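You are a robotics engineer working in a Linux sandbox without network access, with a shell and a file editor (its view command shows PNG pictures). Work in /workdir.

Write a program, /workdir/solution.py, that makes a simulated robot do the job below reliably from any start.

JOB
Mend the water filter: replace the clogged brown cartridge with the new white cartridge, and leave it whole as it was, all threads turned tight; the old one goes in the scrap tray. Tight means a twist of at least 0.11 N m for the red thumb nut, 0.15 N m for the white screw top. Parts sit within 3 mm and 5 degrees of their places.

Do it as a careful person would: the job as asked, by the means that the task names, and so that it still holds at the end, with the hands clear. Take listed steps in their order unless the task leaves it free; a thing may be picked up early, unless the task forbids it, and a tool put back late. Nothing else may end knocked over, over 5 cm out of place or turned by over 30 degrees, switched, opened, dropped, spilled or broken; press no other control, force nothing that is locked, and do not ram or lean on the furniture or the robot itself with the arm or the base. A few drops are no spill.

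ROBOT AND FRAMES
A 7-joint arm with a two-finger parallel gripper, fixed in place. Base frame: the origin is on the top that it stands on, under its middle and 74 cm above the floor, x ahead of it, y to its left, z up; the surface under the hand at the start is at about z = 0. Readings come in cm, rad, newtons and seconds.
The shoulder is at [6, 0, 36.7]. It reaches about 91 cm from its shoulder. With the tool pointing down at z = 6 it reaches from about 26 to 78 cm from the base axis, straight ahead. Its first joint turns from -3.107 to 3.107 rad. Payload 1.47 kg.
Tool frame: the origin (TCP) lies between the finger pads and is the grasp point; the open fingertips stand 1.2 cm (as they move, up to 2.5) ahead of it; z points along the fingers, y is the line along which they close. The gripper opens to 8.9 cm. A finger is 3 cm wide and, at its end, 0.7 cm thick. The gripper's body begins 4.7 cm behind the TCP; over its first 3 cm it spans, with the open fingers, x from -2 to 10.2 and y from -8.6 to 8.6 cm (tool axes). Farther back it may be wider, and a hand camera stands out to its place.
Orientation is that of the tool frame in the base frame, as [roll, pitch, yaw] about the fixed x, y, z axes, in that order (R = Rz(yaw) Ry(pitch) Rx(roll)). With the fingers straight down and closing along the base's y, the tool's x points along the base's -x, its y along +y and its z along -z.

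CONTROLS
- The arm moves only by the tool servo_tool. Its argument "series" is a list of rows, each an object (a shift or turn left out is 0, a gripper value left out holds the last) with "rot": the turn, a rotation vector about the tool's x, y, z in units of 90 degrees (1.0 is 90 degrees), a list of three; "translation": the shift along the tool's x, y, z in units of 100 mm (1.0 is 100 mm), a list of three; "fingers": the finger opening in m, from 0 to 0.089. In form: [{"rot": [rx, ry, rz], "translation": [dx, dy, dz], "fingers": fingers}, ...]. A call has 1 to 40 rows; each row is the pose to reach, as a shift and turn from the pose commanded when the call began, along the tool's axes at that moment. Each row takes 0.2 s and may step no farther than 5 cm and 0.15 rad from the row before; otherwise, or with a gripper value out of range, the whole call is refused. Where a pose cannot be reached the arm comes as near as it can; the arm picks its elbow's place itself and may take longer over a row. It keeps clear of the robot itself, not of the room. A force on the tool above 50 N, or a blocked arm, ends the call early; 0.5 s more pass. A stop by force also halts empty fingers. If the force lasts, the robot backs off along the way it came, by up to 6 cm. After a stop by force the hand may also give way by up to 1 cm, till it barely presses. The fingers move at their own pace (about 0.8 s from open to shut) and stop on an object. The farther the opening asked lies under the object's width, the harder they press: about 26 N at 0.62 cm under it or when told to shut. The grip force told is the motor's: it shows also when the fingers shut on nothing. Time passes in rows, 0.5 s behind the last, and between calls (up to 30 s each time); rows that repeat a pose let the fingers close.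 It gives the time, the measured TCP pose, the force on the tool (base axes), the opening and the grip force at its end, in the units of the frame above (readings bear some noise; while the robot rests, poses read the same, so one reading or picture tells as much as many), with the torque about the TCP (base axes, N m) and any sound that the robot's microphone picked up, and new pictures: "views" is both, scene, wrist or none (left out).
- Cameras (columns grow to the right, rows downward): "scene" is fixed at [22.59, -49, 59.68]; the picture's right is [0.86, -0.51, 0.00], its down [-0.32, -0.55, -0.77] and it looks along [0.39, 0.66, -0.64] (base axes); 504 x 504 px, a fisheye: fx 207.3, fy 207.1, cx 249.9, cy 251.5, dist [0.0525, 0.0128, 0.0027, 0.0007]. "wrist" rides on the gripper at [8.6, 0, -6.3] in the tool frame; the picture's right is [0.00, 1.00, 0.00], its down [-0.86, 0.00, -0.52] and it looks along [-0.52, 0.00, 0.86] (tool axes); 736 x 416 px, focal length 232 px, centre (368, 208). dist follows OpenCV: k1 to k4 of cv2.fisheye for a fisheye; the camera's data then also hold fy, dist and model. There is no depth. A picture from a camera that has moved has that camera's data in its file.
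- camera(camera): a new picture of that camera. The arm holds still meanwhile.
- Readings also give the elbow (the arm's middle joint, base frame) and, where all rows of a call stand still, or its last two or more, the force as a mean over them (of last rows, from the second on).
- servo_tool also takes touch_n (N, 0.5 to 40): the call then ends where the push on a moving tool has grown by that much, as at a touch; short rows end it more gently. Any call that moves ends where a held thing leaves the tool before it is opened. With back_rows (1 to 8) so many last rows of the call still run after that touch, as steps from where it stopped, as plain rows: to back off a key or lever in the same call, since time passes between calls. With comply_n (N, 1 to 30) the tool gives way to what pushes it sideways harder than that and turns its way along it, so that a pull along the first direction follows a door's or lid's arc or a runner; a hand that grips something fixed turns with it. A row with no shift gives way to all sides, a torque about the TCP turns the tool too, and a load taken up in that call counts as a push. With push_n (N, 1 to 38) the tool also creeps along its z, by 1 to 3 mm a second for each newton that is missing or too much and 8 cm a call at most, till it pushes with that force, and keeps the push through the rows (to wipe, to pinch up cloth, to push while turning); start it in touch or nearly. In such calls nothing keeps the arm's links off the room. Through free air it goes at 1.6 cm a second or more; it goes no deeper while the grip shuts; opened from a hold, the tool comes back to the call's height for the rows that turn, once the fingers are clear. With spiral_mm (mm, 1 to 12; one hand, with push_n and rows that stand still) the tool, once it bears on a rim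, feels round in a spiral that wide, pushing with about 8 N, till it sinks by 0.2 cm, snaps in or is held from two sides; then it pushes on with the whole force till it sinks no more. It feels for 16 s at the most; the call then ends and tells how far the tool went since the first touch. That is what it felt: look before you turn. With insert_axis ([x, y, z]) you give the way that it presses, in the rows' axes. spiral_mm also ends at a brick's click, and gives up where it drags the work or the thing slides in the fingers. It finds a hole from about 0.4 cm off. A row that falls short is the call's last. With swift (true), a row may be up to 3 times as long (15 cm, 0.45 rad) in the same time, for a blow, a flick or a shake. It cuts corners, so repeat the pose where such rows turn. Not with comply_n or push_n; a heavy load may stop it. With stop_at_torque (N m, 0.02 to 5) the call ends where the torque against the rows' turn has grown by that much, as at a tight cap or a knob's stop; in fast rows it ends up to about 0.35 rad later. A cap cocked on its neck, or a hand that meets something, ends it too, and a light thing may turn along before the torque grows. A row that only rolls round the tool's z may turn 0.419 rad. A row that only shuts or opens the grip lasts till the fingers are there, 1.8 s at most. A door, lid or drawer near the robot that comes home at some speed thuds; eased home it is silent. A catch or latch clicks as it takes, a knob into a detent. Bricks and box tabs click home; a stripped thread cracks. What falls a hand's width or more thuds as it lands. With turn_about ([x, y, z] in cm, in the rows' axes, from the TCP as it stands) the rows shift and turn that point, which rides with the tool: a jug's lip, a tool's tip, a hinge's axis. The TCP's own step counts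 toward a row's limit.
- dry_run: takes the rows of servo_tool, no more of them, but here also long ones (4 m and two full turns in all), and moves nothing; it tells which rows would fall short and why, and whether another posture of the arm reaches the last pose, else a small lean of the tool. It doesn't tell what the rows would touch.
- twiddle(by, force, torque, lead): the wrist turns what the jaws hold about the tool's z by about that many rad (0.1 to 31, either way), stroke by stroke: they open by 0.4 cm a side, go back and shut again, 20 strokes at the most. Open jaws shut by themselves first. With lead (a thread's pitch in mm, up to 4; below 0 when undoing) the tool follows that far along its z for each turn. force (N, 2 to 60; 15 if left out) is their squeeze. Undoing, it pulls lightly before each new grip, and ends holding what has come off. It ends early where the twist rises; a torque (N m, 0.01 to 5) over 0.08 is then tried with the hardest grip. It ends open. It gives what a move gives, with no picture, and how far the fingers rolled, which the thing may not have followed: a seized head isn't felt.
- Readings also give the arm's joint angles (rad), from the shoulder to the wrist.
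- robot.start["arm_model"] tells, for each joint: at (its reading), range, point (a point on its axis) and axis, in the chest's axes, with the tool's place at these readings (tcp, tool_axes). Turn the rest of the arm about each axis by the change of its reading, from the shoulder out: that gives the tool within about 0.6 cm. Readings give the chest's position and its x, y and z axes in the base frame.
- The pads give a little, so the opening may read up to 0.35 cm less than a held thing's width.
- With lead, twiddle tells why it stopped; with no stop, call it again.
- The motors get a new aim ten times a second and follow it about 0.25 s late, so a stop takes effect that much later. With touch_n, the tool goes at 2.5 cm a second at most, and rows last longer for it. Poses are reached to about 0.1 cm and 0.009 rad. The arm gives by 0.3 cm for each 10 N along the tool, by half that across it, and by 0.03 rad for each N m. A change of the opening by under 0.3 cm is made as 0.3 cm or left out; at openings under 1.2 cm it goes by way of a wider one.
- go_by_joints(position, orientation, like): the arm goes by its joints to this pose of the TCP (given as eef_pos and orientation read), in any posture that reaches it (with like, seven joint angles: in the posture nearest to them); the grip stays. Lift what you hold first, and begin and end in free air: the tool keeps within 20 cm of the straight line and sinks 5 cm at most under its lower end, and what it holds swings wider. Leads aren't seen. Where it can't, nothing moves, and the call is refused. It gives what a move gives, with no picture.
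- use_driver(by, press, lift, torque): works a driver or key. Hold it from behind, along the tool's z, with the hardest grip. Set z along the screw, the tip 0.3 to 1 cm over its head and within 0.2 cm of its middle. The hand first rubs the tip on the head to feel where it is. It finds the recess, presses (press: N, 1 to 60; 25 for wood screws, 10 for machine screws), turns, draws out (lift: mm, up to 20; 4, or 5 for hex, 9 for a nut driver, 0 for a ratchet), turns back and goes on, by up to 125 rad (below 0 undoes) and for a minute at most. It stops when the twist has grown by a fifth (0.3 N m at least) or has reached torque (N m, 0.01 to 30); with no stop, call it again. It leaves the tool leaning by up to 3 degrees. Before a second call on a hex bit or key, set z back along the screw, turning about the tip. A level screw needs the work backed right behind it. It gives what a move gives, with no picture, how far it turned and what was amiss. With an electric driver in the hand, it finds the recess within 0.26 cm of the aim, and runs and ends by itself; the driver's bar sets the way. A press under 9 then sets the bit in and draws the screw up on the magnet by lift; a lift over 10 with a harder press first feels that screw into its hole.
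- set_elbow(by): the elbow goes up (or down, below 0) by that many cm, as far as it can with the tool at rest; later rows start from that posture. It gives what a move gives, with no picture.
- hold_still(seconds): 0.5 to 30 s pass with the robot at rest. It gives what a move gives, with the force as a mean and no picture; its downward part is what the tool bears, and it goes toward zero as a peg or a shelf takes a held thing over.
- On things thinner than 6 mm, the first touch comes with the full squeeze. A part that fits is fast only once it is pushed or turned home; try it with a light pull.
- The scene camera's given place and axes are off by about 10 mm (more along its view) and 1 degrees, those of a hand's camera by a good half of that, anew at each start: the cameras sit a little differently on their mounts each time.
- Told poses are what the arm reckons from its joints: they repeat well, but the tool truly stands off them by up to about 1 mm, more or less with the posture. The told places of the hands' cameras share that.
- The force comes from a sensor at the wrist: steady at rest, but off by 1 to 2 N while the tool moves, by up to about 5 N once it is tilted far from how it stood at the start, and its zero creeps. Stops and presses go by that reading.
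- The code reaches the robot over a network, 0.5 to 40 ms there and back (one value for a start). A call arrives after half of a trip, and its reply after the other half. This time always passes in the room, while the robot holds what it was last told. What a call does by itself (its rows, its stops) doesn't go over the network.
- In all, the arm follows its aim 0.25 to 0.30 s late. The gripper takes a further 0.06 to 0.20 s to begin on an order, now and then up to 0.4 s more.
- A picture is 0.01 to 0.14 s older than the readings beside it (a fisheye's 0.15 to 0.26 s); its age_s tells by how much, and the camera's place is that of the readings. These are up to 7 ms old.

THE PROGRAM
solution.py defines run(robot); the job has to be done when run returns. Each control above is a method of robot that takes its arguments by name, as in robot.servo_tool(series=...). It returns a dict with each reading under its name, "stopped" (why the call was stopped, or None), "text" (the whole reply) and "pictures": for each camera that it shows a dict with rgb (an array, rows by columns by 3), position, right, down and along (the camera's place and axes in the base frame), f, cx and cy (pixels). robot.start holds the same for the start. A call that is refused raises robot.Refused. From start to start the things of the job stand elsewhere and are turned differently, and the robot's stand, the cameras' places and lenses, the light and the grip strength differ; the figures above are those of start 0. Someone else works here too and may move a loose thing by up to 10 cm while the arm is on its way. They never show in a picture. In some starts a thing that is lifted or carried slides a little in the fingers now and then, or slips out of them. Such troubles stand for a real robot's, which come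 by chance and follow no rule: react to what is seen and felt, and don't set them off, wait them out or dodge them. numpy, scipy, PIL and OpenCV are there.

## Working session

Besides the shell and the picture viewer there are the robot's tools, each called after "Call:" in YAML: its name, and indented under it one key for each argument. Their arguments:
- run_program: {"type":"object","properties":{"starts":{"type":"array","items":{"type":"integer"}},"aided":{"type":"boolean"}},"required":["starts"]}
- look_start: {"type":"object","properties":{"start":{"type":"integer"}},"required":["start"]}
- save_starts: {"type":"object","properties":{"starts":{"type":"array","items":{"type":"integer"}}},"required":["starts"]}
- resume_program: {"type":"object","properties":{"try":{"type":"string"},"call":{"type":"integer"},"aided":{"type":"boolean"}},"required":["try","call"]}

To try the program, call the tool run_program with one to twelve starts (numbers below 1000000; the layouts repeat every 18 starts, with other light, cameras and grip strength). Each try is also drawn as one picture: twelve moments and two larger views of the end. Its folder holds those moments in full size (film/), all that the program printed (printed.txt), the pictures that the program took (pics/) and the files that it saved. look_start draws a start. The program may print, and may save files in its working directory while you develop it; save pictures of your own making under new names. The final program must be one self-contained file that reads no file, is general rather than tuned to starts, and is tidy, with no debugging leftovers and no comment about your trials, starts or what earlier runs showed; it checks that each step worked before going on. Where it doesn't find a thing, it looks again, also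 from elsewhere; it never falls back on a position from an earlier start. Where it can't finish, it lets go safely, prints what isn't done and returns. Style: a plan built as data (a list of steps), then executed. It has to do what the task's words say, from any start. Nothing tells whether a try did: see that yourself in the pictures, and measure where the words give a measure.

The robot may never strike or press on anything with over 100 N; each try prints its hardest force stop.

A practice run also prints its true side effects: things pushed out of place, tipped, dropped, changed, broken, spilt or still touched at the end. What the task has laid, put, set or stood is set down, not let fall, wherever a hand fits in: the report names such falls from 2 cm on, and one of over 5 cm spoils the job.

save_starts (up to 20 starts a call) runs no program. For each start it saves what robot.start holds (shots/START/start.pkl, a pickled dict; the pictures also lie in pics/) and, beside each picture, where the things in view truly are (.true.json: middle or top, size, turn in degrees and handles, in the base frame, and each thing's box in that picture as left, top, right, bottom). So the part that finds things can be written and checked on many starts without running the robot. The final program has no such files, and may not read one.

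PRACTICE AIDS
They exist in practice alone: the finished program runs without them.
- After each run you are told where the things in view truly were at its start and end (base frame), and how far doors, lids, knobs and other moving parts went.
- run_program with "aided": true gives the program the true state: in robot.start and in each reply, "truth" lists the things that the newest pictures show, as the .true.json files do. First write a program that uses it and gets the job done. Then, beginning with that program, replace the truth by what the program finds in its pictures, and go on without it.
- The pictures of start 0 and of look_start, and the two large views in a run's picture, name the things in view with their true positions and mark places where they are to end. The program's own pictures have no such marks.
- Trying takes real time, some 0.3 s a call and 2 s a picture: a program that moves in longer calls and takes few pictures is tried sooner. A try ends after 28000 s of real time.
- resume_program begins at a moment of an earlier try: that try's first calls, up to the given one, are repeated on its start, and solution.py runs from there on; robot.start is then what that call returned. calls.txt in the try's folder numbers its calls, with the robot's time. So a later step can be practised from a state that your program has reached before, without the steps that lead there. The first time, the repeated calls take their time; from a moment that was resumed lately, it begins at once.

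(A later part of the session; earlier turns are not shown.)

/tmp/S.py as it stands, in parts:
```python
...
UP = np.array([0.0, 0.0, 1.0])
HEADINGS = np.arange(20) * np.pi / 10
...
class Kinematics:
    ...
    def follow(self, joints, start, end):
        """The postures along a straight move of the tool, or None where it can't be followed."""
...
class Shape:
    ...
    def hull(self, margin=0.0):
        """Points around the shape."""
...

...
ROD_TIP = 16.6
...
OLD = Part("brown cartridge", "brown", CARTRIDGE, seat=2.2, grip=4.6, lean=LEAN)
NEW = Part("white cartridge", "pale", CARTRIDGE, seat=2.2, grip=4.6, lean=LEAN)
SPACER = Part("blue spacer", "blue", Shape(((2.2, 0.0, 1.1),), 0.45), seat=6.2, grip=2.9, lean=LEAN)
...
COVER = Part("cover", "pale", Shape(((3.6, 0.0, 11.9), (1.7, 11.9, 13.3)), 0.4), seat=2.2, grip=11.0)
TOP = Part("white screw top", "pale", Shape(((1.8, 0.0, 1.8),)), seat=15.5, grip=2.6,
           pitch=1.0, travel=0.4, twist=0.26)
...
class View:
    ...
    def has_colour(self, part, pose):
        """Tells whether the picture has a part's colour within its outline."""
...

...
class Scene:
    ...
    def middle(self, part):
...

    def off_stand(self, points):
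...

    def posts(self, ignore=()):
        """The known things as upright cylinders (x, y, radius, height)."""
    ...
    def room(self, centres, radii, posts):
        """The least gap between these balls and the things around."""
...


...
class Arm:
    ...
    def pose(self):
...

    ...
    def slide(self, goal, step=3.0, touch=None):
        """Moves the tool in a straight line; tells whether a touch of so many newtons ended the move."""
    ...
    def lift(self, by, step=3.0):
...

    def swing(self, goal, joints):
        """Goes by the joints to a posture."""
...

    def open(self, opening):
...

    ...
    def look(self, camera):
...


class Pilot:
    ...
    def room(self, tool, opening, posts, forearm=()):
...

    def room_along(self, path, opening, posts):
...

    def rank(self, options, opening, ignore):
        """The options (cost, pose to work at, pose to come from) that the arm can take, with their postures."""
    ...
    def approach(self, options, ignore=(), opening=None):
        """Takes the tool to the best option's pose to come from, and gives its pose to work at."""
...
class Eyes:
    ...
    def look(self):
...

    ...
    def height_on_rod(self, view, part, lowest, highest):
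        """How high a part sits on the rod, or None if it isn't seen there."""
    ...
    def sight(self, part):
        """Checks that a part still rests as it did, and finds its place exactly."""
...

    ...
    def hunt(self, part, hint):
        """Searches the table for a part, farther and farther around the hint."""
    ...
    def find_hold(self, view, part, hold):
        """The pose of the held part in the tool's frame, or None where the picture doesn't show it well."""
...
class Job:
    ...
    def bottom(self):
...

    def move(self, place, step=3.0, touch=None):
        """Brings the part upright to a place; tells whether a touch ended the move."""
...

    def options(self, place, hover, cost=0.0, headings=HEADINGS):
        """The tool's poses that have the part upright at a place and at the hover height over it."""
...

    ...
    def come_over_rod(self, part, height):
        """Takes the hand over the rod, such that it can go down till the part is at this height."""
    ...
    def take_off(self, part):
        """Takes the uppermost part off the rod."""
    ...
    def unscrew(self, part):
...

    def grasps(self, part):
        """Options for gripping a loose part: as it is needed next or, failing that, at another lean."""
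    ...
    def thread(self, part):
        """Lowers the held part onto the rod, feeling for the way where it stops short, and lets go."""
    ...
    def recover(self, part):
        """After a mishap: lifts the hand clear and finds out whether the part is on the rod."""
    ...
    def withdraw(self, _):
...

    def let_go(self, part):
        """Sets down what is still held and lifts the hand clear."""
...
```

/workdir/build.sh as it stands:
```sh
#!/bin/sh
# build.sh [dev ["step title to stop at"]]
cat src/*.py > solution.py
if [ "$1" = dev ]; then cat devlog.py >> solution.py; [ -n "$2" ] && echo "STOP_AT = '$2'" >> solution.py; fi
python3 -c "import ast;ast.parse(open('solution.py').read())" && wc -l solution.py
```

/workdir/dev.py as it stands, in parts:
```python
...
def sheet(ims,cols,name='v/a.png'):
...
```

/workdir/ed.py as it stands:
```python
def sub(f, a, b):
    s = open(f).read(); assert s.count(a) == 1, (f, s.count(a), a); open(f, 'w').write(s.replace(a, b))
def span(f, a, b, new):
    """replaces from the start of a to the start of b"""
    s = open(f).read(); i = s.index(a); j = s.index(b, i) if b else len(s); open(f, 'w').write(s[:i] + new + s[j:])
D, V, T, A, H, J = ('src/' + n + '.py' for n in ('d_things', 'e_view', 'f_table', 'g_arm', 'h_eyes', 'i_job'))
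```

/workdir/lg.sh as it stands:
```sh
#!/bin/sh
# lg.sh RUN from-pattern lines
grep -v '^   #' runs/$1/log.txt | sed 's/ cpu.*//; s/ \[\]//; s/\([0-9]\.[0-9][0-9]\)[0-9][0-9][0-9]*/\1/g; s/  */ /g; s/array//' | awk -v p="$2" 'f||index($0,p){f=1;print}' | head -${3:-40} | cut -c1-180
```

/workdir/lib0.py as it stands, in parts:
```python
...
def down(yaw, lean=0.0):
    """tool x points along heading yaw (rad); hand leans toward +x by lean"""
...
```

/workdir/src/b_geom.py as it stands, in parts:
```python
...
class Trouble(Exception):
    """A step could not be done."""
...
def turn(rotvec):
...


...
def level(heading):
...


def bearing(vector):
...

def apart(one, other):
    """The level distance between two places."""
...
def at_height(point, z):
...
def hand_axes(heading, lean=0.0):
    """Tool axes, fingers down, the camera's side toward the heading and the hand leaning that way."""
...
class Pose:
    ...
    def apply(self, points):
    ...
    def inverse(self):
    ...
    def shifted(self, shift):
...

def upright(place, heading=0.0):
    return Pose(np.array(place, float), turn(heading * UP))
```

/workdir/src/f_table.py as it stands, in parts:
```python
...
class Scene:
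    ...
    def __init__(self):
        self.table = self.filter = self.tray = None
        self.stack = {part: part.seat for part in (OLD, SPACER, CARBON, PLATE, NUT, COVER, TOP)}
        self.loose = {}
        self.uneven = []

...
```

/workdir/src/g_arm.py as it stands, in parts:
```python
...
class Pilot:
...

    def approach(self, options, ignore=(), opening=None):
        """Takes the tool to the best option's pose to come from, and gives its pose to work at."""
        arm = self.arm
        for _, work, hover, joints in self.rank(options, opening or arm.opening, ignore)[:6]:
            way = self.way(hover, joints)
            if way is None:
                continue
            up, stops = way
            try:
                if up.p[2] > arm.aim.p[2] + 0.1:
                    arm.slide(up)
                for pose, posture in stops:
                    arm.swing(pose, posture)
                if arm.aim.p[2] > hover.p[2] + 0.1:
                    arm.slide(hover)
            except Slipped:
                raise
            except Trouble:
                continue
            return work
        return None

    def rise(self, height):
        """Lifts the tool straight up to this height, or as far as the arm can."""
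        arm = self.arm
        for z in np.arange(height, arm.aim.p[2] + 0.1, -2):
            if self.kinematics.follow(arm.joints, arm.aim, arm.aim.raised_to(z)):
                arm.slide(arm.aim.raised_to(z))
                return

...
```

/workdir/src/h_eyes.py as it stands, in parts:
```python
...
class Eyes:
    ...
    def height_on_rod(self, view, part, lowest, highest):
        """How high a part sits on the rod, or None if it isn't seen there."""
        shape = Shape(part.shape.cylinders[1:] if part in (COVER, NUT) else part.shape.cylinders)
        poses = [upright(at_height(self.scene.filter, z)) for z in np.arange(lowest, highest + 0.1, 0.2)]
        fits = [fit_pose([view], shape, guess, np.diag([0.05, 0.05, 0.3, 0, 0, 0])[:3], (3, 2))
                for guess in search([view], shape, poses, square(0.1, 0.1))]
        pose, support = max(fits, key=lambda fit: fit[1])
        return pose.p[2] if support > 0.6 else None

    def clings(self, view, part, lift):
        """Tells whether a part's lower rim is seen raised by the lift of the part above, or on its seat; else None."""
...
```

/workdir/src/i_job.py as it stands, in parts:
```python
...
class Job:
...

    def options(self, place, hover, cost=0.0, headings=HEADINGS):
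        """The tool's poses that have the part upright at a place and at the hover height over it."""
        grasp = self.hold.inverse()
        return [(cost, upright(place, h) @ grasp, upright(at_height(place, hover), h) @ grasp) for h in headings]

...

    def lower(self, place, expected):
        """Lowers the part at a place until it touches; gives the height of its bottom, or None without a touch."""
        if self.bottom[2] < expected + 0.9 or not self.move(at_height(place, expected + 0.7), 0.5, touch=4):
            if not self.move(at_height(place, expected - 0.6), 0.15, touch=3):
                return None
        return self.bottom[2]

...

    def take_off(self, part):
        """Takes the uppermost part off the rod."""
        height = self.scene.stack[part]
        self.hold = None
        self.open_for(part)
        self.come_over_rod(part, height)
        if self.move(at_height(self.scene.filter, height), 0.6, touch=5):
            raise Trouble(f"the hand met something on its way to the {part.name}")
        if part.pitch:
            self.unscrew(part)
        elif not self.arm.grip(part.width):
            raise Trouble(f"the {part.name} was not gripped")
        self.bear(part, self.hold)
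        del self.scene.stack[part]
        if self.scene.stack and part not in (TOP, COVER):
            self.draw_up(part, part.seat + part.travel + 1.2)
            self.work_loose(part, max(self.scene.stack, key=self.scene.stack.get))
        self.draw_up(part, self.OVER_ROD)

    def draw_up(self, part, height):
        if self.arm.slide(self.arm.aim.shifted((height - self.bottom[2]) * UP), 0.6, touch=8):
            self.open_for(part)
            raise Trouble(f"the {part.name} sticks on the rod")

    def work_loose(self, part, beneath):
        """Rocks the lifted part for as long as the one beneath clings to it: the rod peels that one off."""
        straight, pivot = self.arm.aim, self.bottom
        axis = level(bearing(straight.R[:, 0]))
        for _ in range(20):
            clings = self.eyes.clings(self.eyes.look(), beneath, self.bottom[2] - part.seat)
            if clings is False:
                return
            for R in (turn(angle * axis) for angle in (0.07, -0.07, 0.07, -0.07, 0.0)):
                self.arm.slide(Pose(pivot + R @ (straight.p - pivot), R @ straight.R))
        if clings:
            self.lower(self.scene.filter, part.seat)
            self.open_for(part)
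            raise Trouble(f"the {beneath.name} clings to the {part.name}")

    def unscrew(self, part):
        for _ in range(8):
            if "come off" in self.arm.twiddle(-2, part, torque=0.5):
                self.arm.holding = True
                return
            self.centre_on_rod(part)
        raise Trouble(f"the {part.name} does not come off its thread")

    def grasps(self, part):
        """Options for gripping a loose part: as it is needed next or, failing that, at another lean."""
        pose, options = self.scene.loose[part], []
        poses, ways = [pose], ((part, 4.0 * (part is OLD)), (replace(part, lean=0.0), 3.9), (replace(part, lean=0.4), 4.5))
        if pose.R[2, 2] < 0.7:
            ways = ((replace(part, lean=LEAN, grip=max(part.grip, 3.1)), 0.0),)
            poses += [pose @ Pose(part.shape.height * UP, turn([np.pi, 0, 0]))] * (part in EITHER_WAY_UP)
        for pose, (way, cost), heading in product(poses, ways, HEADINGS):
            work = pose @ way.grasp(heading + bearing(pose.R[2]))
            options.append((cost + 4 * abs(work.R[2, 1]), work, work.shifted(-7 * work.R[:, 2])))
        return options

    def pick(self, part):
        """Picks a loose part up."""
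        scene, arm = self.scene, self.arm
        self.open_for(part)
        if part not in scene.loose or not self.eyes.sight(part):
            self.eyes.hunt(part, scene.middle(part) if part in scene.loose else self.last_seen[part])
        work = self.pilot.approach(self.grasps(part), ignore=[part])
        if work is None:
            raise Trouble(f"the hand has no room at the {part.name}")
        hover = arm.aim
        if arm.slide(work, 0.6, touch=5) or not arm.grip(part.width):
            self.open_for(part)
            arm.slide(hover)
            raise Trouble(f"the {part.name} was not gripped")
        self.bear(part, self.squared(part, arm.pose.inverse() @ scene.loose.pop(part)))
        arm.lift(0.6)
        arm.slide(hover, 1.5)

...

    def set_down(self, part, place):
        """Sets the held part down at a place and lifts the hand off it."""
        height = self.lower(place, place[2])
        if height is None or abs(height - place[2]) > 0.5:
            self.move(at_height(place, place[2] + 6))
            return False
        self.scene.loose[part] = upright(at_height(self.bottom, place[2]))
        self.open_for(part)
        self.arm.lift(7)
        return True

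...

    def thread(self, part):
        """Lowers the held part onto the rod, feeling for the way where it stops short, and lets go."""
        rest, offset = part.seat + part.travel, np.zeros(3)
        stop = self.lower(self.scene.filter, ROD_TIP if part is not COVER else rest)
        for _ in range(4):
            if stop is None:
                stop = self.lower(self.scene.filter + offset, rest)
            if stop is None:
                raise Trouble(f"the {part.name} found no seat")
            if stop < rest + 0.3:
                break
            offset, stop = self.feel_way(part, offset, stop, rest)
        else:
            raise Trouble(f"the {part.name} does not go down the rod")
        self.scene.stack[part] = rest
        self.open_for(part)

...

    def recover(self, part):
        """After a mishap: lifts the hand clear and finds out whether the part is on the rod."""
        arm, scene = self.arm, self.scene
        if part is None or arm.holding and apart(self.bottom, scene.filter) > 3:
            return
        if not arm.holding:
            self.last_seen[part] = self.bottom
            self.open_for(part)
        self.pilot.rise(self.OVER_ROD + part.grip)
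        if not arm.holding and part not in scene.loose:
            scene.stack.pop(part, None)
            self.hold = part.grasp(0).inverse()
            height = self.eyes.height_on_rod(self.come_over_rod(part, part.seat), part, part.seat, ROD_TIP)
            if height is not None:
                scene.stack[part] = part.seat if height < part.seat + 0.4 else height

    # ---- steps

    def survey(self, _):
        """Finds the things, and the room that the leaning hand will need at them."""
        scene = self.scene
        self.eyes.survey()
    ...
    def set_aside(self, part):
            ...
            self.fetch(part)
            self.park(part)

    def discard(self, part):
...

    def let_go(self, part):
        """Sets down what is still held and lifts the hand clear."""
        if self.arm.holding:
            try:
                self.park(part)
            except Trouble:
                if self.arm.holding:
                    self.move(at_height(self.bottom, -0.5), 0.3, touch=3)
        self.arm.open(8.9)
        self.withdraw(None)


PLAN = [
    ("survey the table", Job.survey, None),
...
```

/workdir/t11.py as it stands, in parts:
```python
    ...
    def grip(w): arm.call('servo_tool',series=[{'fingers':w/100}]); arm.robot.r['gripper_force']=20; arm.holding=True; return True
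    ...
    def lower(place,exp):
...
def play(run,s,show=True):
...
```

```bash
cd /workdir; python3 - <<'E'
from ed import *
span(J, "    def options(self", "    def lower(self", '''    def options(self, place, hover, cost=0.0, headings=HEADINGS, grasp=None):
        """The tool's poses that have the part upright at a place and at the hover height over it."""
        grasp = grasp or self.hold.inverse()
        return [(cost, upright(place, h) @ grasp, upright(at_height(place, hover), h) @ grasp) for h in headings]

    def bear(self, part, hold):
        self.hold = hold
        self.pilot.load = hold.apply(part.shape.hull(0.1)) if self.arm.holding else np.zeros((0, 3))

    def open_for(self, part):
        if len(self.pilot.load):
            self.last_seen[part] = self.bottom
        self.arm.open(part.width + 2.2)
        self.bear(part, self.hold or part.grasp(0).inverse())

    def look_at_hold(self, part):
        """A picture, from which the held part's pose in the fingers is corrected."""
        arm, view = self.arm, self.eyes.look()
        if not arm.holding:
            return view
        hold, leaning = self.eyes.find_hold(view, part, self.hold), arm.aim
        if leaning.R[2, 2] > -0.93 and not (hold and alike(hold, self.hold)):
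            # A leaning hand sees the part against the room; against the table its outline is surer.
            plumb = Pose(leaning.p + 4 * UP, hand_axes(bearing(leaning.R[:, 0])))
            if self.pilot.can_slide(plumb):
                arm.slide(plumb)
                hold = self.eyes.find_hold(self.eyes.look(), part, self.hold)
                arm.slide(leaning)
        self.hold_seen = hold is not None
        self.bear(part, hold or self.hold)
        view.in_the_way = [view.tool.apply(self.pilot.load)]
        return view

    def well_held(self, part):
        return alike(self.hold, part.grasp(0).inverse(), 0.65, 0.09)

''')
span(J, "    def take_off(self", "    def unscrew", '''    def take_off(self, part):
        """Takes the uppermost part off the rod."""
        height = self.scene.stack[part]
        self.hold, self.last_seen[part] = None, self.scene.filter
        self.open_for(part)
        self.come_over_rod(part, height)
        if self.move(at_height(self.scene.filter, height), 0.6, touch=5):
            raise Trouble(f"the hand met something on its way to the {part.name}")
        if part.pitch:
            self.unscrew(part)
        elif not self.arm.grip(part.width):
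            raise Trouble(f"the {part.name} was not gripped")
        self.bear(part, self.hold)
        del self.scene.stack[part]
        if self.scene.stack and part not in (TOP, COVER):
            self.work_loose(part, max(self.scene.stack, key=self.scene.stack.get))
        self.draw_up(part, self.OVER_ROD)

    def draw_up(self, part, height):
        if self.arm.slide(self.arm.aim.shifted((height - self.bottom[2]) * UP), 0.6, touch=8):
            self.open_for(part)
            raise Trouble(f"the {part.name} sticks on the rod")

    def work_loose(self, part, beneath):
        """Lifts a part a little and rocks it for as long as the one beneath clings to it: the rod peels that off."""
        for _ in range(30):
            self.draw_up(part, part.seat + part.travel + 1.2)
            clings = self.eyes.clings(self.eyes.look(), beneath, self.bottom[2] - part.seat)
            if clings is False:
                return
            straight, pivot = self.arm.aim, self.bottom
            for R in (turn(angle * level(bearing(straight.R[:, 0]))) for angle in (0.07, -0.07, 0.07, -0.07, 0.0)):
                self.arm.slide(Pose(pivot + R @ (straight.p - pivot), R @ straight.R))
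        if clings:
            self.lower(self.scene.filter, part.seat)
            self.open_for(part)
            raise Trouble(f"the {beneath.name} clings to the {part.name}")

''')
sub(J, "poses, ways = [pose], ((part, 4.0 * (part is OLD)), (replace(part, lean=0.0), 3.9), (replace(part, lean=0.4), 4.5))",
       "poses, ways = [pose], ((part, 8.0 * (part is OLD)), (replace(part, lean=0.0), 7.0), (replace(part, lean=0.4), 7.5))")
sub(J, '''        if part not in scene.loose or not self.eyes.sight(part):
            self.eyes.hunt(part, scene.middle(part) if part in scene.loose else self.last_seen[part])
''', '''        if part in scene.loose:
            self.last_seen[part] = scene.middle(part)
        if part not in scene.loose or not self.eyes.sight(part):
            self.eyes.hunt(part, self.last_seen[part])
''')
span(J, "    def set_down(self", "    def thread(self", '''    def release(self, part, floor):
        self.scene.loose[part] = upright(at_height(self.bottom, floor))
        self.open_for(part)
        self.arm.lift(7)

    def set_down(self, part, place):
        """Sets the held part down at a place and lifts the hand off it; tells whether it met the floor there."""
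        height = self.lower(place, place[2])
        if height is None or abs(height - place[2]) > 0.5:
            self.move(at_height(place, place[2] + 6))
            return False
        self.release(part, place[2])
        return True

    def parking(self, part, spacing):
        """Places on bare table, out of the way of the work, with their costs."""
        scene, table = self.scene, self.scene.table
        tall = 7 if part is COVER else 0
        reach, way = apart(table.cells, self.eyes.shoulder), apart(table.cells, scene.filter)
        gaps = [(ndimage.distance_transform_edt(table.bare), 6 + tall / 2), (table.room[..., 6], 10),
                (scene.off_stand(table.cells), 10), (way - 9, 8 + tall), (apart(table.cells, scene.tray) - 9, 5 + tall)]
        gaps += [(apart(table.cells, scene.middle(other)), (14 if other in (COVER, NEW) else 9) + tall)
                 for other in scene.loose]
        gaps += [(apart(table.cells, place), 10) for place in scene.shunned]
        free = np.all([gap > spacing * least for gap, least in gaps], axis=0) & (reach > 30) & (reach < 68)
        free[1::2] = free[:, 1::2] = False
        cost = 0.08 * np.abs(way - 17 - 2 * tall) + 0.03 * np.abs(reach - 46)
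        for x, y, z, radius in self.lanes:
            aside = np.maximum(apart(table.cells, np.array([x, y])) - part.shape.radius, 0)
            cost += 3 * (np.hypot(aside, max(z - part.shape.height, 0)) < radius + 2.5)
        return list(zip(table.cells[free], cost[free]))

    def come_over_table(self, part):
        """Takes the held part over a free place at which the hand can also grip it as it should; gives the place."""
        for spacing in (1.0, 0.7):
            places = self.parking(part, spacing)
            if not self.well_held(part):
                proper = [option for place, cost in places
                          for option in self.options(place, 6, cost, HEADINGS[::2], part.grasp(0))]
                places = [((work @ part.grasp(0).inverse()).p, cost)
                          for cost, work, _, _ in self.pilot.rank(proper, part.width + 3, ())]
            if self.pilot.approach([option for place, cost in places
                                    for option in self.options(place, 6, cost, HEADINGS[::2])]):
                return at_height(self.bottom, 0)
        return None

    def park(self, part):
        """Stands the held part on the table or, where the hand can't have it upright there, lays it down."""
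        for _ in range(4):
            place, hold = self.come_over_table(part), self.hold
            if place is None:
                break
            self.look_at_hold(part)
            if alike(self.hold, hold):
                self.move(at_height(place, 6))
                if self.set_down(part, place):
                    return
                self.scene.shunned.append(place)
        self.hold = part.grasp(0).inverse()
        place = self.come_over_table(part)
        if place is None:
            raise Trouble(f"no place was found for the {part.name}")
        self.move(place - 0.4 * UP, 0.3, touch=3)
        self.release(part, 0.0)

''')
sub(T, "self.uneven = []", "self.shunned = []  # places that proved bad for setting parts down")
span(J, "    def recover(self", "    # ---- steps", '''    def recover(self, part):
        """After a mishap: lifts the hand clear and finds out whether the part is on the rod."""
        arm, scene = self.arm, self.scene
        if part is None or arm.holding and apart(self.bottom, scene.filter) > 3:
            return
        if not arm.holding:
            self.open_for(part)
        self.pilot.rise(self.OVER_ROD + part.grip)
        if not arm.holding and part not in scene.loose and apart(self.last_seen[part], scene.filter) < 12:
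            scene.stack.pop(part, None)
            self.hold = part.grasp(0).inverse()
            height = self.eyes.height_on_rod(self.come_over_rod(part, part.seat), part, part.seat, ROD_TIP)
            if height is not None:
                scene.stack[part] = part.seat if height < part.seat + 0.4 else height

''')
sub(J, '''            self.park(part)
        raise Trouble(f"the {part.name} sits badly''', '''            elif count:
                self.scene.shunned.append(self.last_seen[part])
            self.park(part)
        raise Trouble(f"the {part.name} sits badly''')
span(J, "    def let_go(self", "PLAN = [", '''    def let_go(self, part):
        """Sets down what is still held and lifts the hand clear."""
        if self.arm.holding:
            self.park(part)
        self.arm.open(8.9)
        self.withdraw(None)


''')
sub('src/b_geom.py', "def upright(place", '''def alike(one, other, shift=0.45, angle=0.07):
    """Tells whether two poses of a round part differ by little."""
    return np.linalg.norm(one.p - other.p) < shift and one.R[:, 2] @ other.R[:, 2] > np.cos(angle)


def upright(place''')
sub(A, "    def rise(self, height):", '''    def can_slide(self, goal):
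        path = self.kinematics.follow(self.arm.joints, self.arm.aim, goal)
        return path is not None and self.room_along(path, self.arm.opening, self.scene.posts(["rod"])) > 0.3

    def rise(self, height):''')
sub(H, "        return pose.p[2] if support > 0.6 else None\n\n    def clings", "        return pose.p[2] if support > 0.6 and view.has_colour(part, pose) else None\n\n    def clings")
E
cat > t16.py <<'E'
from t11 import *
for r in sys.argv[1:]: play(r,int(r.split('start')[1])%36)
E
timeout 550 python3 t16.py 027_start13 027_start44 027_start16
```

```text
13 [ 30.  -47.7] {'top': (44, -37), 'cover': (50, -13), 'nut': (48, -47), 'plate': (50, -29), 'block': (20, -31), 'spacer': (49, 1)} ['!! fit the white cartridge: no place was found for the white cartridge'] 14
8 [28.8 34.6] {'top': (46, 33), 'cover': (52, 15), 'nut': (44, 43), 'plate': (44, 53), 'block': (6, 35), 'spacer': (44, 3)} [] 15
16 [ 35.  -38.4] {'top': (36, -57), 'cover': (48, -3), 'nut': (18, -45), 'plate': (18, -35), 'block': (36, -16), 'spacer': (2, -65)} ['!! fit the white cartridge: no place was found for the white cartridge'] 23
```

```bash
cd /workdir; python3 - <<'E'
from ed import *
sub(J, "headings=HEADINGS, grasp=None):", "headings=HEADINGS):")
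sub(J, "grasp = grasp or self.hold.inverse()", "grasp = self.hold.inverse()")
span(J, "    def come_over_table(self", "    def park(self", '''    def come_over_table(self, part):
        """Takes the held part over a free place at which the hand can also grip it as it should; gives the place."""
        def options(places):
            return [option for place, cost in places for option in self.options(place, 6, cost, HEADINGS[::2])]

        for spacing in (1.0, 0.7):
            places, hold = self.parking(part, spacing), self.hold
            if not self.well_held(part):
                self.bear(part, part.grasp(0).inverse())
                places = [((work @ self.hold).p, cost)
                          for cost, work, _, _ in self.pilot.rank(options(places), part.width + 3, ())]
                self.bear(part, hold)
            if self.pilot.approach(options(places)):
                return at_height(self.bottom, 0)
        return None

''')
sub(J, '''        self.hold = part.grasp(0).inverse()
        place = self.come_over_table(part)''', '''        self.bear(part, part.grasp(0).inverse())
        place = self.come_over_table(part)''')
E
timeout 550 python3 t16.py 027_start13 027_start16 027_start40 021_start2
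```

```text
13 [ 30.  -47.7] {'top': (44, -37), 'cover': (50, -13), 'nut': (48, -47), 'plate': (50, -29), 'block': (20, -31), 'spacer': (49, 1)} [] 37
16 [ 35.  -38.4] {'top': (36, -57), 'cover': (48, -3), 'nut': (18, -45), 'plate': (18, -35), 'block': (36, -16), 'spacer': (2, -65)} ['!! fit the spacer: the hand has no room at the blue spacer'] 22
4 [ 30.2 -38.3] {'top': (16, -49), 'cover': (41, -1), 'nut': (36, -55), 'plate': (6, -53), 'block': (12, -39), 'spacer': (0, -32)} [] 26
2 [ 34.  -40.7] {'top': (18, -49), 'cover': (2, -45), 'nut': (36, -59), 'plate': (16, -39), 'block': (20, -29), 'spacer': (34, -23)} [] 23
```

```bash
cd /workdir; cat > t17.py <<'E'
from t11 import *
job,views=play('027_start16',16); sc=job.scene
print(job.arm.pose.p, job.arm.joints)
rk=job.pilot.rank(job.grasps(SPACER),6.6,[SPACER]); print(len(rk))
for c,w,h,j in rk[:6]: print(round(c,1),h.p,j,job.pilot.way(h,j) is not None, job.pilot.room_along([j],6.6,sc.posts()))
print(job.pilot.room_along([job.arm.joints],6.6,sc.posts()))
im=np.dstack([sc.table.bare*200,np.clip(sc.table.room[...,6]*10,0,255),(sc.table.room[...,1]<1)*255]).astype('u1')
im=cv2.resize(im[::-1,::-1],None,fx=4,fy=4,interpolation=0).copy()
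for x,y,r,h in sc.posts(): cv2.circle(im,(int((95-y)*4),int((94-x)*4)),int(r*4),(255,255,255))
sheet([im[60:520,250:]],1)
E
python3 t17.py
```

```text
16 [ 35.  -38.4] {'top': (36, -57), 'cover': (48, -3), 'nut': (18, -45), 'plate': (18, -35), 'block': (36, -16), 'spacer': (2, -65)} ['!! fit the spacer: the hand has no room at the blue spacer'] 23
[  3.409 -60.664  17.416] [-1.428  0.603  0.067  1.862  1.773 -0.345  1.75 ]
1
0.7 [  3.409 -60.664   8.416] [-1.678  0.833  0.334  1.965  1.031 -0.543  2.376] True 4.3376617431640625
5.756709098815918
```

View /workdir/v/a.png

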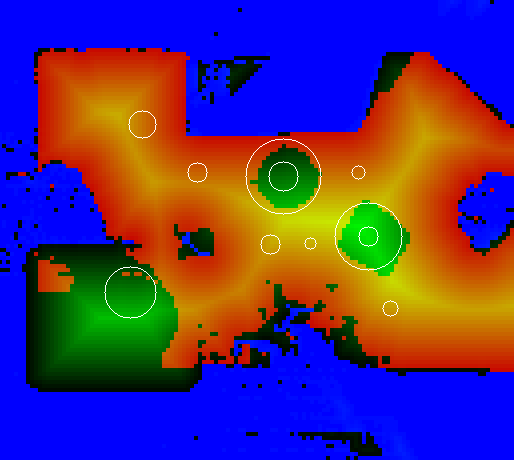

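```bash
cd /workdir; python3 - <<'E'
from ed import *
span(A, "    def approach(self", "    def can_slide(self", '''    def travel(self, hover, joints):
        """Takes the tool to a pose, in this posture; tells whether it got there."""
        arm, way = self.arm, self.way(hover, joints)
        if way is None:
            return False
        up, stops = way
        try:
            if up.p[2] > arm.aim.p[2] + 0.1:
                arm.slide(up)
            for pose, posture in stops:
                arm.swing(pose, posture)
            if arm.aim.p[2] > hover.p[2] + 0.1:
                arm.slide(hover)
        except Slipped:
            raise
        except Trouble:
            return False
        return True

    def approach(self, options, ignore=()):
        """Takes the tool to the best option's pose to come from, and gives its pose to work at, or None."""
        for _ in range(4):
            ranked = self.rank(options, self.arm.opening, ignore)[:3]
            if not ranked:
                break
            for _, work, hover, joints in ranked:
                if self.travel(hover, joints):
                    return work
                options = [option for option in options if option[1] is not work]
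        return None

''')
E
grep -n "approach(" src/*.py | grep -v "def " | cut -c1-170; timeout 550 python3 t16.py 027_start16 027_start47; ./build.sh dev
```

```text
src/g_arm.py:226:        return self.approach([(0.0, pose, pose) for pose in poses]) is not None
src/h_eyes.py:175:            if self.pilot.approach(options) is not None:
src/i_job.py:78:            if self.pilot.approach(self.options(at_height(scene.filter, height), self.OVER_ROD), ["rod"]) is None:
src/i_job.py:163:        work = self.pilot.approach(self.grasps(part), ignore=[part])
src/i_job.py:231:            if self.pilot.approach(options(places)):
src/i_job.py:333:            if self.pilot.approach(self.options(place, 12), ["tray"]) is None:
16 [ 35.  -38.4] {'top': (36, -57), 'cover': (48, -3), 'nut': (18, -45), 'plate': (18, -35), 'block': (36, -16), 'spacer': (2, -65)} [] 32
11 [21.1 40.7] {'top': (38, 43), 'cover': (46, 25), 'nut': (36, 53), 'plate': (48, 41), 'block': (32, 27), 'spacer': (44, 9)} [] 15
1576 solution.py
```

Call:
run_program:
  starts: [13,44,48,50,53,55,57,67]
  aided: true

```text
start 13: the program ran to its end; ended at 1269 s after 437 calls; force stops 0; side effects: none; picture: runs/028_start13/film.png
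truly, at the start (base frame, cm): water filter base middle [30.0, -47.7, 8.3], turned 70.0 degrees; new white cartridge middle [30.7, -71.0, 2.8], turned -103.0 degrees; blue spacer middle [30.0, -47.7, 6.7], turned 70.0 degrees; carbon block middle [30.0, -47.7, 8.8], turned 70.0 degrees; pressure plate middle [30.0, -47.7, 10.8], turned 70.0 degrees; filter cover middle [30.0, -47.7, 8.9], turned 70.0 degrees; red thumb nut middle [30.0, -47.7, 12.3], turned 70.0 degrees; white screw top middle [30.0, -47.7, 16.4], turned 70.0 degrees; clogged brown cartridge middle [30.0, -47.7, 4.2], turned 70.0 degrees; filter scrap top [29.9, -19.2, 0.4], turned 111.0 degrees; water filter leaflet middle [0.5, -55.8, 13.3], turned 92.0 degrees
truly, at the end (base frame, cm): water filter base middle [30.0, -47.7, 8.3], turned 70.0 degrees; new white cartridge middle [30.0, -47.7, 4.2], turned 32.0 degrees; carbon block middle [30.0, -47.7, 8.8], turned -2.0 degrees; pressure plate middle [30.1, -47.8, 10.8], turned 160.0 degrees; filter cover middle [30.1, -47.7, 8.9], turned 88.0 degrees; red thumb nut middle [30.0, -47.7, 12.3], turned -14.0 degrees; white screw top middle [30.0, -47.7, 16.4], turned -79.0 degrees; clogged brown cartridge middle [30.0, -19.2, 2.4], turned 125.0 degrees; filter scrap top [29.9, -19.2, 0.4], turned 111.0 degrees; cartridge board middle [32.9, -67.3, 0.4], turned 109.0 degrees; water filter leaflet middle [0.5, -55.8, 13.3], turned 92.0 degrees; scrap tray middle [29.9, -19.2, 1.5], turned 111.0 degrees
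The filter is mended.

start 44: the program ran to its end; ended at 1303 s after 472 calls; force stops 0; side effects: none; picture: runs/028_start44/film.png
truly, at the start (base frame, cm): water filter base middle [28.8, 34.6, 8.3], turned 68.0 degrees; new white cartridge middle [31.4, 10.0, 2.8], turned -44.0 degrees; carbon block middle [28.8, 34.6, 8.8], turned 68.0 degrees; pressure plate middle [28.8, 34.6, 10.8], turned 68.0 degrees; filter cover middle [28.8, 34.6, 8.9], turned 68.0 degrees; white screw top middle [28.8, 34.6, 16.4], turned 68.0 degrees; clogged brown cartridge middle [28.8, 34.6, 4.2], turned 68.0 degrees; filter scrap top [27.4, 55.4, 0.4], turned 83.0 degrees; cartridge board middle [29.3, 11.5, 0.4], turned 75.0 degrees; scrap tray middle [27.4, 55.4, 1.5], turned 83.0 degrees
truly, at the end (base frame, cm): water filter base middle [28.8, 34.6, 8.3], turned 68.0 degrees; new white cartridge middle [28.8, 34.7, 4.2], turned 10.0 degrees; carbon block middle [28.9, 34.6, 8.8], turned 75.0 degrees; pressure plate middle [28.8, 34.6, 10.8], turned 15.0 degrees; filter cover middle [28.9, 34.7, 8.9], turned -90.0 degrees; red thumb nut middle [28.8, 34.6, 12.3], turned 44.0 degrees; white screw top middle [28.8, 34.6, 16.4], turned 74.0 degrees; clogged brown cartridge middle [28.9, 55.0, 2.4], turned 32.0 degrees; filter scrap top [27.4, 55.4, 0.4], turned 83.0 degrees; scrap tray middle [27.4, 55.4, 1.5], turned 83.0 degrees; cartridge board middle [29.3, 11.5, 0.4], turned 75.0 degrees
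take off the carbon block: the part slipped out of the fingers
The filter is mended.

start 48: the program ran to its end; ended at 1528 s after 634 calls; force stops 0; side effects: none; picture: runs/028_start48/film.png
truly, at the start (base frame, cm): water filter base middle [15.6, 36.6, 8.3], turned 64.0 degrees; new white cartridge middle [28.5, 11.0, 2.8], turned 134.0 degrees; carbon block middle [15.6, 36.6, 8.8], turned 64.0 degrees; pressure plate middle [15.6, 36.6, 10.8], turned 64.0 degrees; filter cover middle [15.6, 36.6, 8.9], turned 64.0 degrees; red thumb nut middle [15.6, 36.6, 12.3], turned 64.0 degrees; white screw top middle [15.6, 36.6, 16.4], turned 64.0 degrees; clogged brown cartridge middle [15.6, 36.6, 4.2], turned 64.0 degrees; filter scrap top [30.5, 59.5, 0.4], turned 91.0 degrees; scrap tray middle [30.5, 59.5, 1.5], turned 91.0 degrees; cartridge board middle [27.8, 15.5, 0.4], turned 86.0 degrees
truly, at the end (base frame, cm): water filter base middle [15.6, 36.5, 8.3], turned 63.0 degrees; new white cartridge middle [15.6, 36.5, 4.2], turned 152.0 degrees; carbon block middle [15.7, 36.6, 8.8], turned 46.0 degrees; pressure plate middle [15.7, 36.5, 10.8], turned -9.0 degrees; filter cover middle [15.7, 36.5, 8.9], turned 78.0 degrees; red thumb nut middle [15.6, 36.5, 12.3], turned -38.0 degrees; white screw top middle [15.6, 36.5, 16.4], turned 42.0 degrees; clogged brown cartridge middle [30.2, 60.0, 2.4], turned 57.0 degrees; filter scrap top [30.5, 59.5, 0.4], turned 91.0 degrees; water filter leaflet middle [-7.3, 57.3, 13.3], turned 101.0 degrees; cartridge board middle [27.8, 15.5, 0.4], turned 86.0 degrees; scrap tray middle [30.5, 59.5, 1.5], turned 91.0 degrees
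put the brown cartridge in the scrap tray: the brown cartridge could not be set in the tray
put the brown cartridge in the scrap tray: the brown cartridge could not be set in the tray
fit the white cartridge: the part slipped out of the fingers
The filter is mended.

start 50: the program ran to its end; ended at 1227 s after 571 calls; force stops 0; side effects: none; picture: runs/028_start50/film.png
truly, at the start (base frame, cm): water filter base middle [26.5, 34.4, 8.3], turned 81.0 degrees; new white cartridge middle [32.8, 18.4, 2.8], turned 158.0 degrees; carbon block middle [26.5, 34.4, 8.8], turned 81.0 degrees; pressure plate middle [26.5, 34.4, 10.8], turned 81.0 degrees; filter cover middle [26.5, 34.4, 8.9], turned 81.0 degrees; white screw top middle [26.5, 34.4, 16.4], turned 81.0 degrees; clogged brown cartridge middle [26.5, 34.4, 4.2], turned 81.0 degrees; filter scrap top [25.6, 58.0, 0.4], turned 78.0 degrees; cartridge board middle [28.5, 15.7, 0.4], turned 90.0 degrees; scrap tray middle [25.6, 58.0, 1.5], turned 78.0 degrees
truly, at the end (base frame, cm): water filter base middle [26.5, 34.4, 8.3], turned 81.0 degrees; new white cartridge middle [26.6, 34.4, 4.2], turned 109.0 degrees; blue spacer middle [26.5, 34.4, 6.8], turned -27.0 degrees; carbon block middle [26.5, 34.4, 8.8], turned 99.0 degrees; pressure plate middle [14.0, 47.1, 0.6], turned 63.0 degrees; filter cover middle [52.1, 9.0, 6.7], turned 45.0 degrees; red thumb nut middle [44.0, 35.1, 1.0], turned 83.0 degrees; white screw top middle [40.0, 45.0, 0.9], turned 166.0 degrees; clogged brown cartridge middle [26.2, 58.0, 2.4], turned -31.0 degrees; filter scrap top [25.6, 58.0, 0.4], turned 78.0 degrees; water filter leaflet middle [-7.7, 49.5, 13.3], turned 103.0 degrees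; scrap tray middle [25.6, 58.0, 1.5], turned 78.0 degrees
fit the pressure plate: the pressure plate was not found
fit the pressure plate: the pressure plate was not found
fit the pressure plate: the pressure plate was not found
fit the pressure plate: the pressure plate was not found
fit the pressure plate: the pressure plate was not found
fit the pressure plate: the pressure plate was not found
Not done: fit the pressure plate; screw the thumb nut tight; fit the cover; screw the top tight; lift the hand clear.

start 53: the program ran to its end; ended at 1207 s after 398 calls; force stops 0; side effects: none; picture: runs/028_start53/film.png
truly, at the start (base frame, cm): water filter base middle [35.7, -35.0, 8.3], turned 41.0 degrees; new white cartridge middle [33.2, -55.4, 2.8], turned 132.0 degrees; carbon block middle [35.7, -35.0, 8.8], turned 41.0 degrees; pressure plate middle [35.7, -35.0, 10.8], turned 41.0 degrees; filter cover middle [35.7, -35.0, 8.9], turned 41.0 degrees; red thumb nut middle [35.7, -35.0, 12.3], turned 41.0 degrees; white screw top middle [35.7, -35.0, 16.4], turned 41.0 degrees; clogged brown cartridge middle [35.7, -35.0, 4.2], turned 41.0 degrees; filter scrap top [33.4, -14.9, 0.4], turned 93.0 degrees; water filter leaflet middle [6.2, -37.2, 13.3], turned 92.0 degrees; scrap tray middle [33.4, -14.9, 1.5], turned 93.0 degrees
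truly, at the end (base frame, cm): water filter base middle [35.7, -35.0, 8.3], turned 41.0 degrees; new white cartridge middle [35.7, -35.0, 4.2], turned 90.0 degrees; carbon block middle [35.7, -35.0, 8.8], turned -31.0 degrees; pressure plate middle [35.6, -35.0, 10.8], turned 42.0 degrees; filter cover middle [35.7, -35.1, 8.9], turned 60.0 degrees; red thumb nut middle [35.7, -35.0, 12.3], turned -2.0 degrees; white screw top middle [35.7, -35.0, 16.4], turned -11.0 degrees; clogged brown cartridge middle [33.1, -15.1, 2.4], turned 62.0 degrees; filter scrap top [33.4, -14.9, 0.4], turned 93.0 degrees; water filter leaflet middle [6.2, -37.2, 13.3], turned 92.0 degrees; scrap tray middle [33.4, -14.9, 1.5], turned 93.0 degrees; cartridge board middle [35.3, -60.0, 0.4], turned 87.0 degrees
The filter is mended.

start 55: the program ran to its end; ended at 1208 s after 370 calls; force stops 0; side effects: none; picture: runs/028_start55/film.png
truly, at the start (base frame, cm): water filter base middle [18.2, 31.3, 8.3], turned 64.0 degrees; new white cartridge middle [25.6, 11.3, 2.8], turned 3.0 degrees; carbon block middle [18.2, 31.3, 8.8], turned 64.0 degrees; pressure plate middle [18.2, 31.3, 10.8], turned 64.0 degrees; filter cover middle [18.2, 31.3, 8.9], turned 64.0 degrees; red thumb nut middle [18.2, 31.3, 12.3], turned 64.0 degrees; white screw top middle [18.2, 31.3, 16.4], turned 64.0 degrees; clogged brown cartridge middle [18.2, 31.3, 4.2], turned 64.0 degrees; filter scrap top [27.1, 52.3, 0.4], turned 84.0 degrees; scrap tray middle [27.1, 52.3, 1.5], turned 84.0 degrees; cartridge board middle [29.2, 12.8, 0.4], turned 87.0 degrees
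truly, at the end (base frame, cm): water filter base middle [18.2, 31.3, 8.3], turned 64.0 degrees; new white cartridge middle [18.2, 31.3, 4.2], turned 63.0 degrees; carbon block middle [18.3, 31.4, 8.8], turned -28.0 degrees; pressure plate middle [18.2, 31.2, 10.8], turned 27.0 degrees; filter cover middle [18.3, 31.3, 8.9], turned 64.0 degrees; red thumb nut middle [18.2, 31.3, 12.3], turned -70.0 degrees; white screw top middle [18.2, 31.3, 16.4], turned -101.0 degrees; clogged brown cartridge middle [28.2, 51.9, 2.4], turned 63.0 degrees; filter scrap top [27.1, 52.3, 0.4], turned 84.0 degrees; water filter leaflet middle [-5.3, 50.3, 13.3], turned 95.0 degrees; cartridge board middle [29.2, 12.8, 0.4], turned 87.0 degrees; scrap tray middle [27.1, 52.3, 1.5], turned 84.0 degrees
The filter is mended.

start 57: the program ran to its end; ended at 1901 s after 588 calls; force stops 0; side effects: none; picture: runs/028_start57/film.png
truly, at the start (base frame, cm): water filter base middle [30.9, -38.9, 8.3], turned -83.0 degrees; new white cartridge middle [25.2, -11.4, 2.5], turned 170.0 degrees; blue spacer middle [30.9, -38.9, 6.7], turned -83.0 degrees; carbon block middle [30.9, -38.9, 8.8], turned -83.0 degrees; pressure plate middle [30.9, -38.9, 10.8], turned -83.0 degrees; filter cover middle [30.9, -38.9, 8.9], turned -83.0 degrees; red thumb nut middle [30.9, -38.9, 12.3], turned -83.0 degrees; white screw top middle [30.9, -38.9, 16.4], turned -83.0 degrees; clogged brown cartridge middle [30.9, -38.9, 4.2], turned -83.0 degrees; filter scrap top [23.7, -64.3, 0.4], turned -62.0 degrees; water filter leaflet middle [53.4, -26.2, 13.3], turned -95.0 degrees; cartridge board middle [21.2, -17.1, 0.4], turned -96.0 degrees; yellow t-shirt middle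 [26.0, 16.7, 3.6], its own corners (two of the hem, then the upper outer ends) [[19.1, 17.3, 0.1], [25.4, 16.2, 0.1], [31.7, 10.6, 1.2], [20.1, 22.3, 0.4]], the middle of its top edge [34.6, 16.4, 0.2], 17% lying open
truly, at the end (base frame, cm): water filter base middle [30.9, -38.9, 8.3], turned -83.0 degrees; new white cartridge middle [30.9, -38.8, 4.2], turned -168.0 degrees; carbon block middle [30.8, -38.9, 8.8], turned 154.0 degrees; pressure plate middle [30.9, -38.9, 10.8], turned -156.0 degrees; filter cover middle [31.0, -39.0, 8.9], turned -84.0 degrees; white screw top middle [42.2, -41.7, 2.0], turned -87.0 degrees; clogged brown cartridge middle [22.9, -65.0, 2.4], turned 150.0 degrees; filter scrap top [23.7, -64.3, 0.4], turned -62.0 degrees; water filter leaflet middle [53.4, -26.1, 13.3], turned -95.0 degrees; scrap tray middle [23.7, -64.3, 1.5], turned -62.0 degrees
fit the carbon block: the carbon block was not gripped
screw the top tight: the white screw top does not get tight
screw the top tight: the hand has no room at the white screw top
screw the top tight: the hand has no room at the white screw top
screw the top tight: the hand has no room at the white screw top
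screw the top tight: the hand has no room at the white screw top
screw the top tight: the hand has no room at the white screw top
Not done: screw the top tight; lift the hand clear.

start 67: the program ran to its end; ended at 1528 s after 742 calls; force stops 0; side effects: none; picture: runs/028_start67/film.png
truly, at the start (base frame, cm): water filter base middle [30.0, -47.7, 8.3], turned 70.0 degrees; new white cartridge middle [30.7, -71.0, 2.8], turned -103.0 degrees; blue spacer middle [30.0, -47.7, 6.7], turned 70.0 degrees; carbon block middle [30.0, -47.7, 8.8], turned 70.0 degrees; pressure plate middle [30.0, -47.7, 10.8], turned 70.0 degrees; filter cover middle [30.0, -47.7, 8.9], turned 70.0 degrees; white screw top middle [30.0, -47.7, 16.4], turned 70.0 degrees; clogged brown cartridge middle [30.0, -47.7, 4.2], turned 70.0 degrees; filter scrap top [29.9, -19.2, 0.4], turned 111.0 degrees; scrap tray middle [29.9, -19.2, 1.5], turned 111.0 degrees; napkin middle [26.5, 3.8, 1.7], its own corners [[27.2, 0.6, 0.1], [18.5, 3.4, 0.1], [26.0, -3.7, 2.7], [38.4, -1.4, 0.2]], 25% lying open
truly, at the end (base frame, cm): water filter base middle [30.0, -47.7, 8.3], turned 70.0 degrees; new white cartridge middle [30.1, -47.7, 4.2], turned -81.0 degrees; carbon block middle [30.1, -47.7, 8.8], turned 101.0 degrees; pressure plate middle [48.0, -53.0, 0.6], turned 34.0 degrees; filter cover middle [49.9, -21.0, 6.7], turned 52.0 degrees; red thumb nut middle [48.0, -43.1, 1.0], turned 75.0 degrees; white screw top middle [42.0, -35.0, 0.9], turned 108.0 degrees; clogged brown cartridge middle [30.1, -19.1, 2.4], turned 128.0 degrees; filter scrap top [29.9, -19.2, 0.4], turned 111.0 degrees; scrap tray middle [29.9, -19.2, 1.5], turned 111.0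 degrees
fit the carbon block: the carbon block was not gripped
fit the pressure plate: the pressure plate was not found
fit the pressure plate: the pressure plate was not found
fit the pressure plate: the pressure plate was not found
fit the pressure plate: the pressure plate was not found
fit the pressure plate: the pressure plate was not found
fit the pressure plate: the pressure plate was not found
Not done: fit the pressure plate; screw the thumb nut tight; fit the cover; screw the top tight; lift the hand clear.
```

```bash
cd /workdir; ./lg.sh 028_start50 "== fit the pressure" 12 | grep -v approach; ./lg.sh 028_start67 "== fit the pressure" 12 | grep -v approach; for s in 50 67; do awk '/== fit the pressure/{f=1} f' runs/028_start$s/log.txt | grep pic | head -6 | tr '\n' ' '; echo; done; ./lg.sh 028_start48 "== put the brown" 14 | grep -v find_hold;  awk '/== put the brown/{f=1} f' runs/028_start48/log.txt | grep pic | head -6 | tr '\n' ' '
```

```text
== fit the pressure plate
 sight pressure plate False true=(([14. , 47.1, 0.6]), 0) [0.92]
 examine pressure plate False true=(([14. , 47.1, 0.6]), 0) [0.91, 0.92, 0.91, 0.91, 0.92]
== fit the pressure plate
 sight pressure plate False true=(([ 48. , -53. , 0.6]), 0) [0.93]
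 examine pressure plate False true=(([ 48. , -53. , 0.6]), 0) [0.15, 0.14, 0.16, 0.13, 0.14]
 examine pressure plate False true=(([ 48. , -53. , 0.6]), 0) [0.4, 0.32, 0.32, 0.29, 0.35]
   #293 pic54 t=789.8    #295 pic55 t=792.4    #298 pic56 t=797.3    #303 pic57 t=806.4    #305 pic58 t=809.2    #308 pic59 t=813.7 
   #332 pic57 t=875.0    #334 pic58 t=878.3    #337 pic59 t=883.1    #341 pic60 t=890.3    #343 pic61 t=893.1    #347 pic62 t=899.5 
== put the brown cartridge in the scrap tray
 approach [15.88 36.47 6.8 ] head=-0.31
 find_base [15.63 36.66 0. ] err=[0.03 0.06 0. ] tilt=0 [0.85]
 approach [29.76 59.9 5. ] head=2.83
 sight_tray False [30. 59.82 0. ] err=[-0.5 0.32 0. ] tilt=0
 approach [24.34 55.24 38. ] head=1.49
 approach [28.02 50.31 38. ] head=-2.69
 approach [29.93 51.16 38. ] head=0.39
 sight_tray True [30. 60. 0.] err=[-0.5 0.5 0. ] tilt=0
 approach [29.67 60.12 5. ] head=2.83
 sight_tray False [30. 60. 0.] err=[-0.5 0.5 0. ] tilt=0
 approach [26.73 55.68 38. ] head=1.99
   #226 pic43 t=625.2    #235 pic44 t=649.4    #237 pic45 t=652.7    #240 pic46 t=657.4    #244 pic47 t=664.5    #247 pic48 t=670.0 
```

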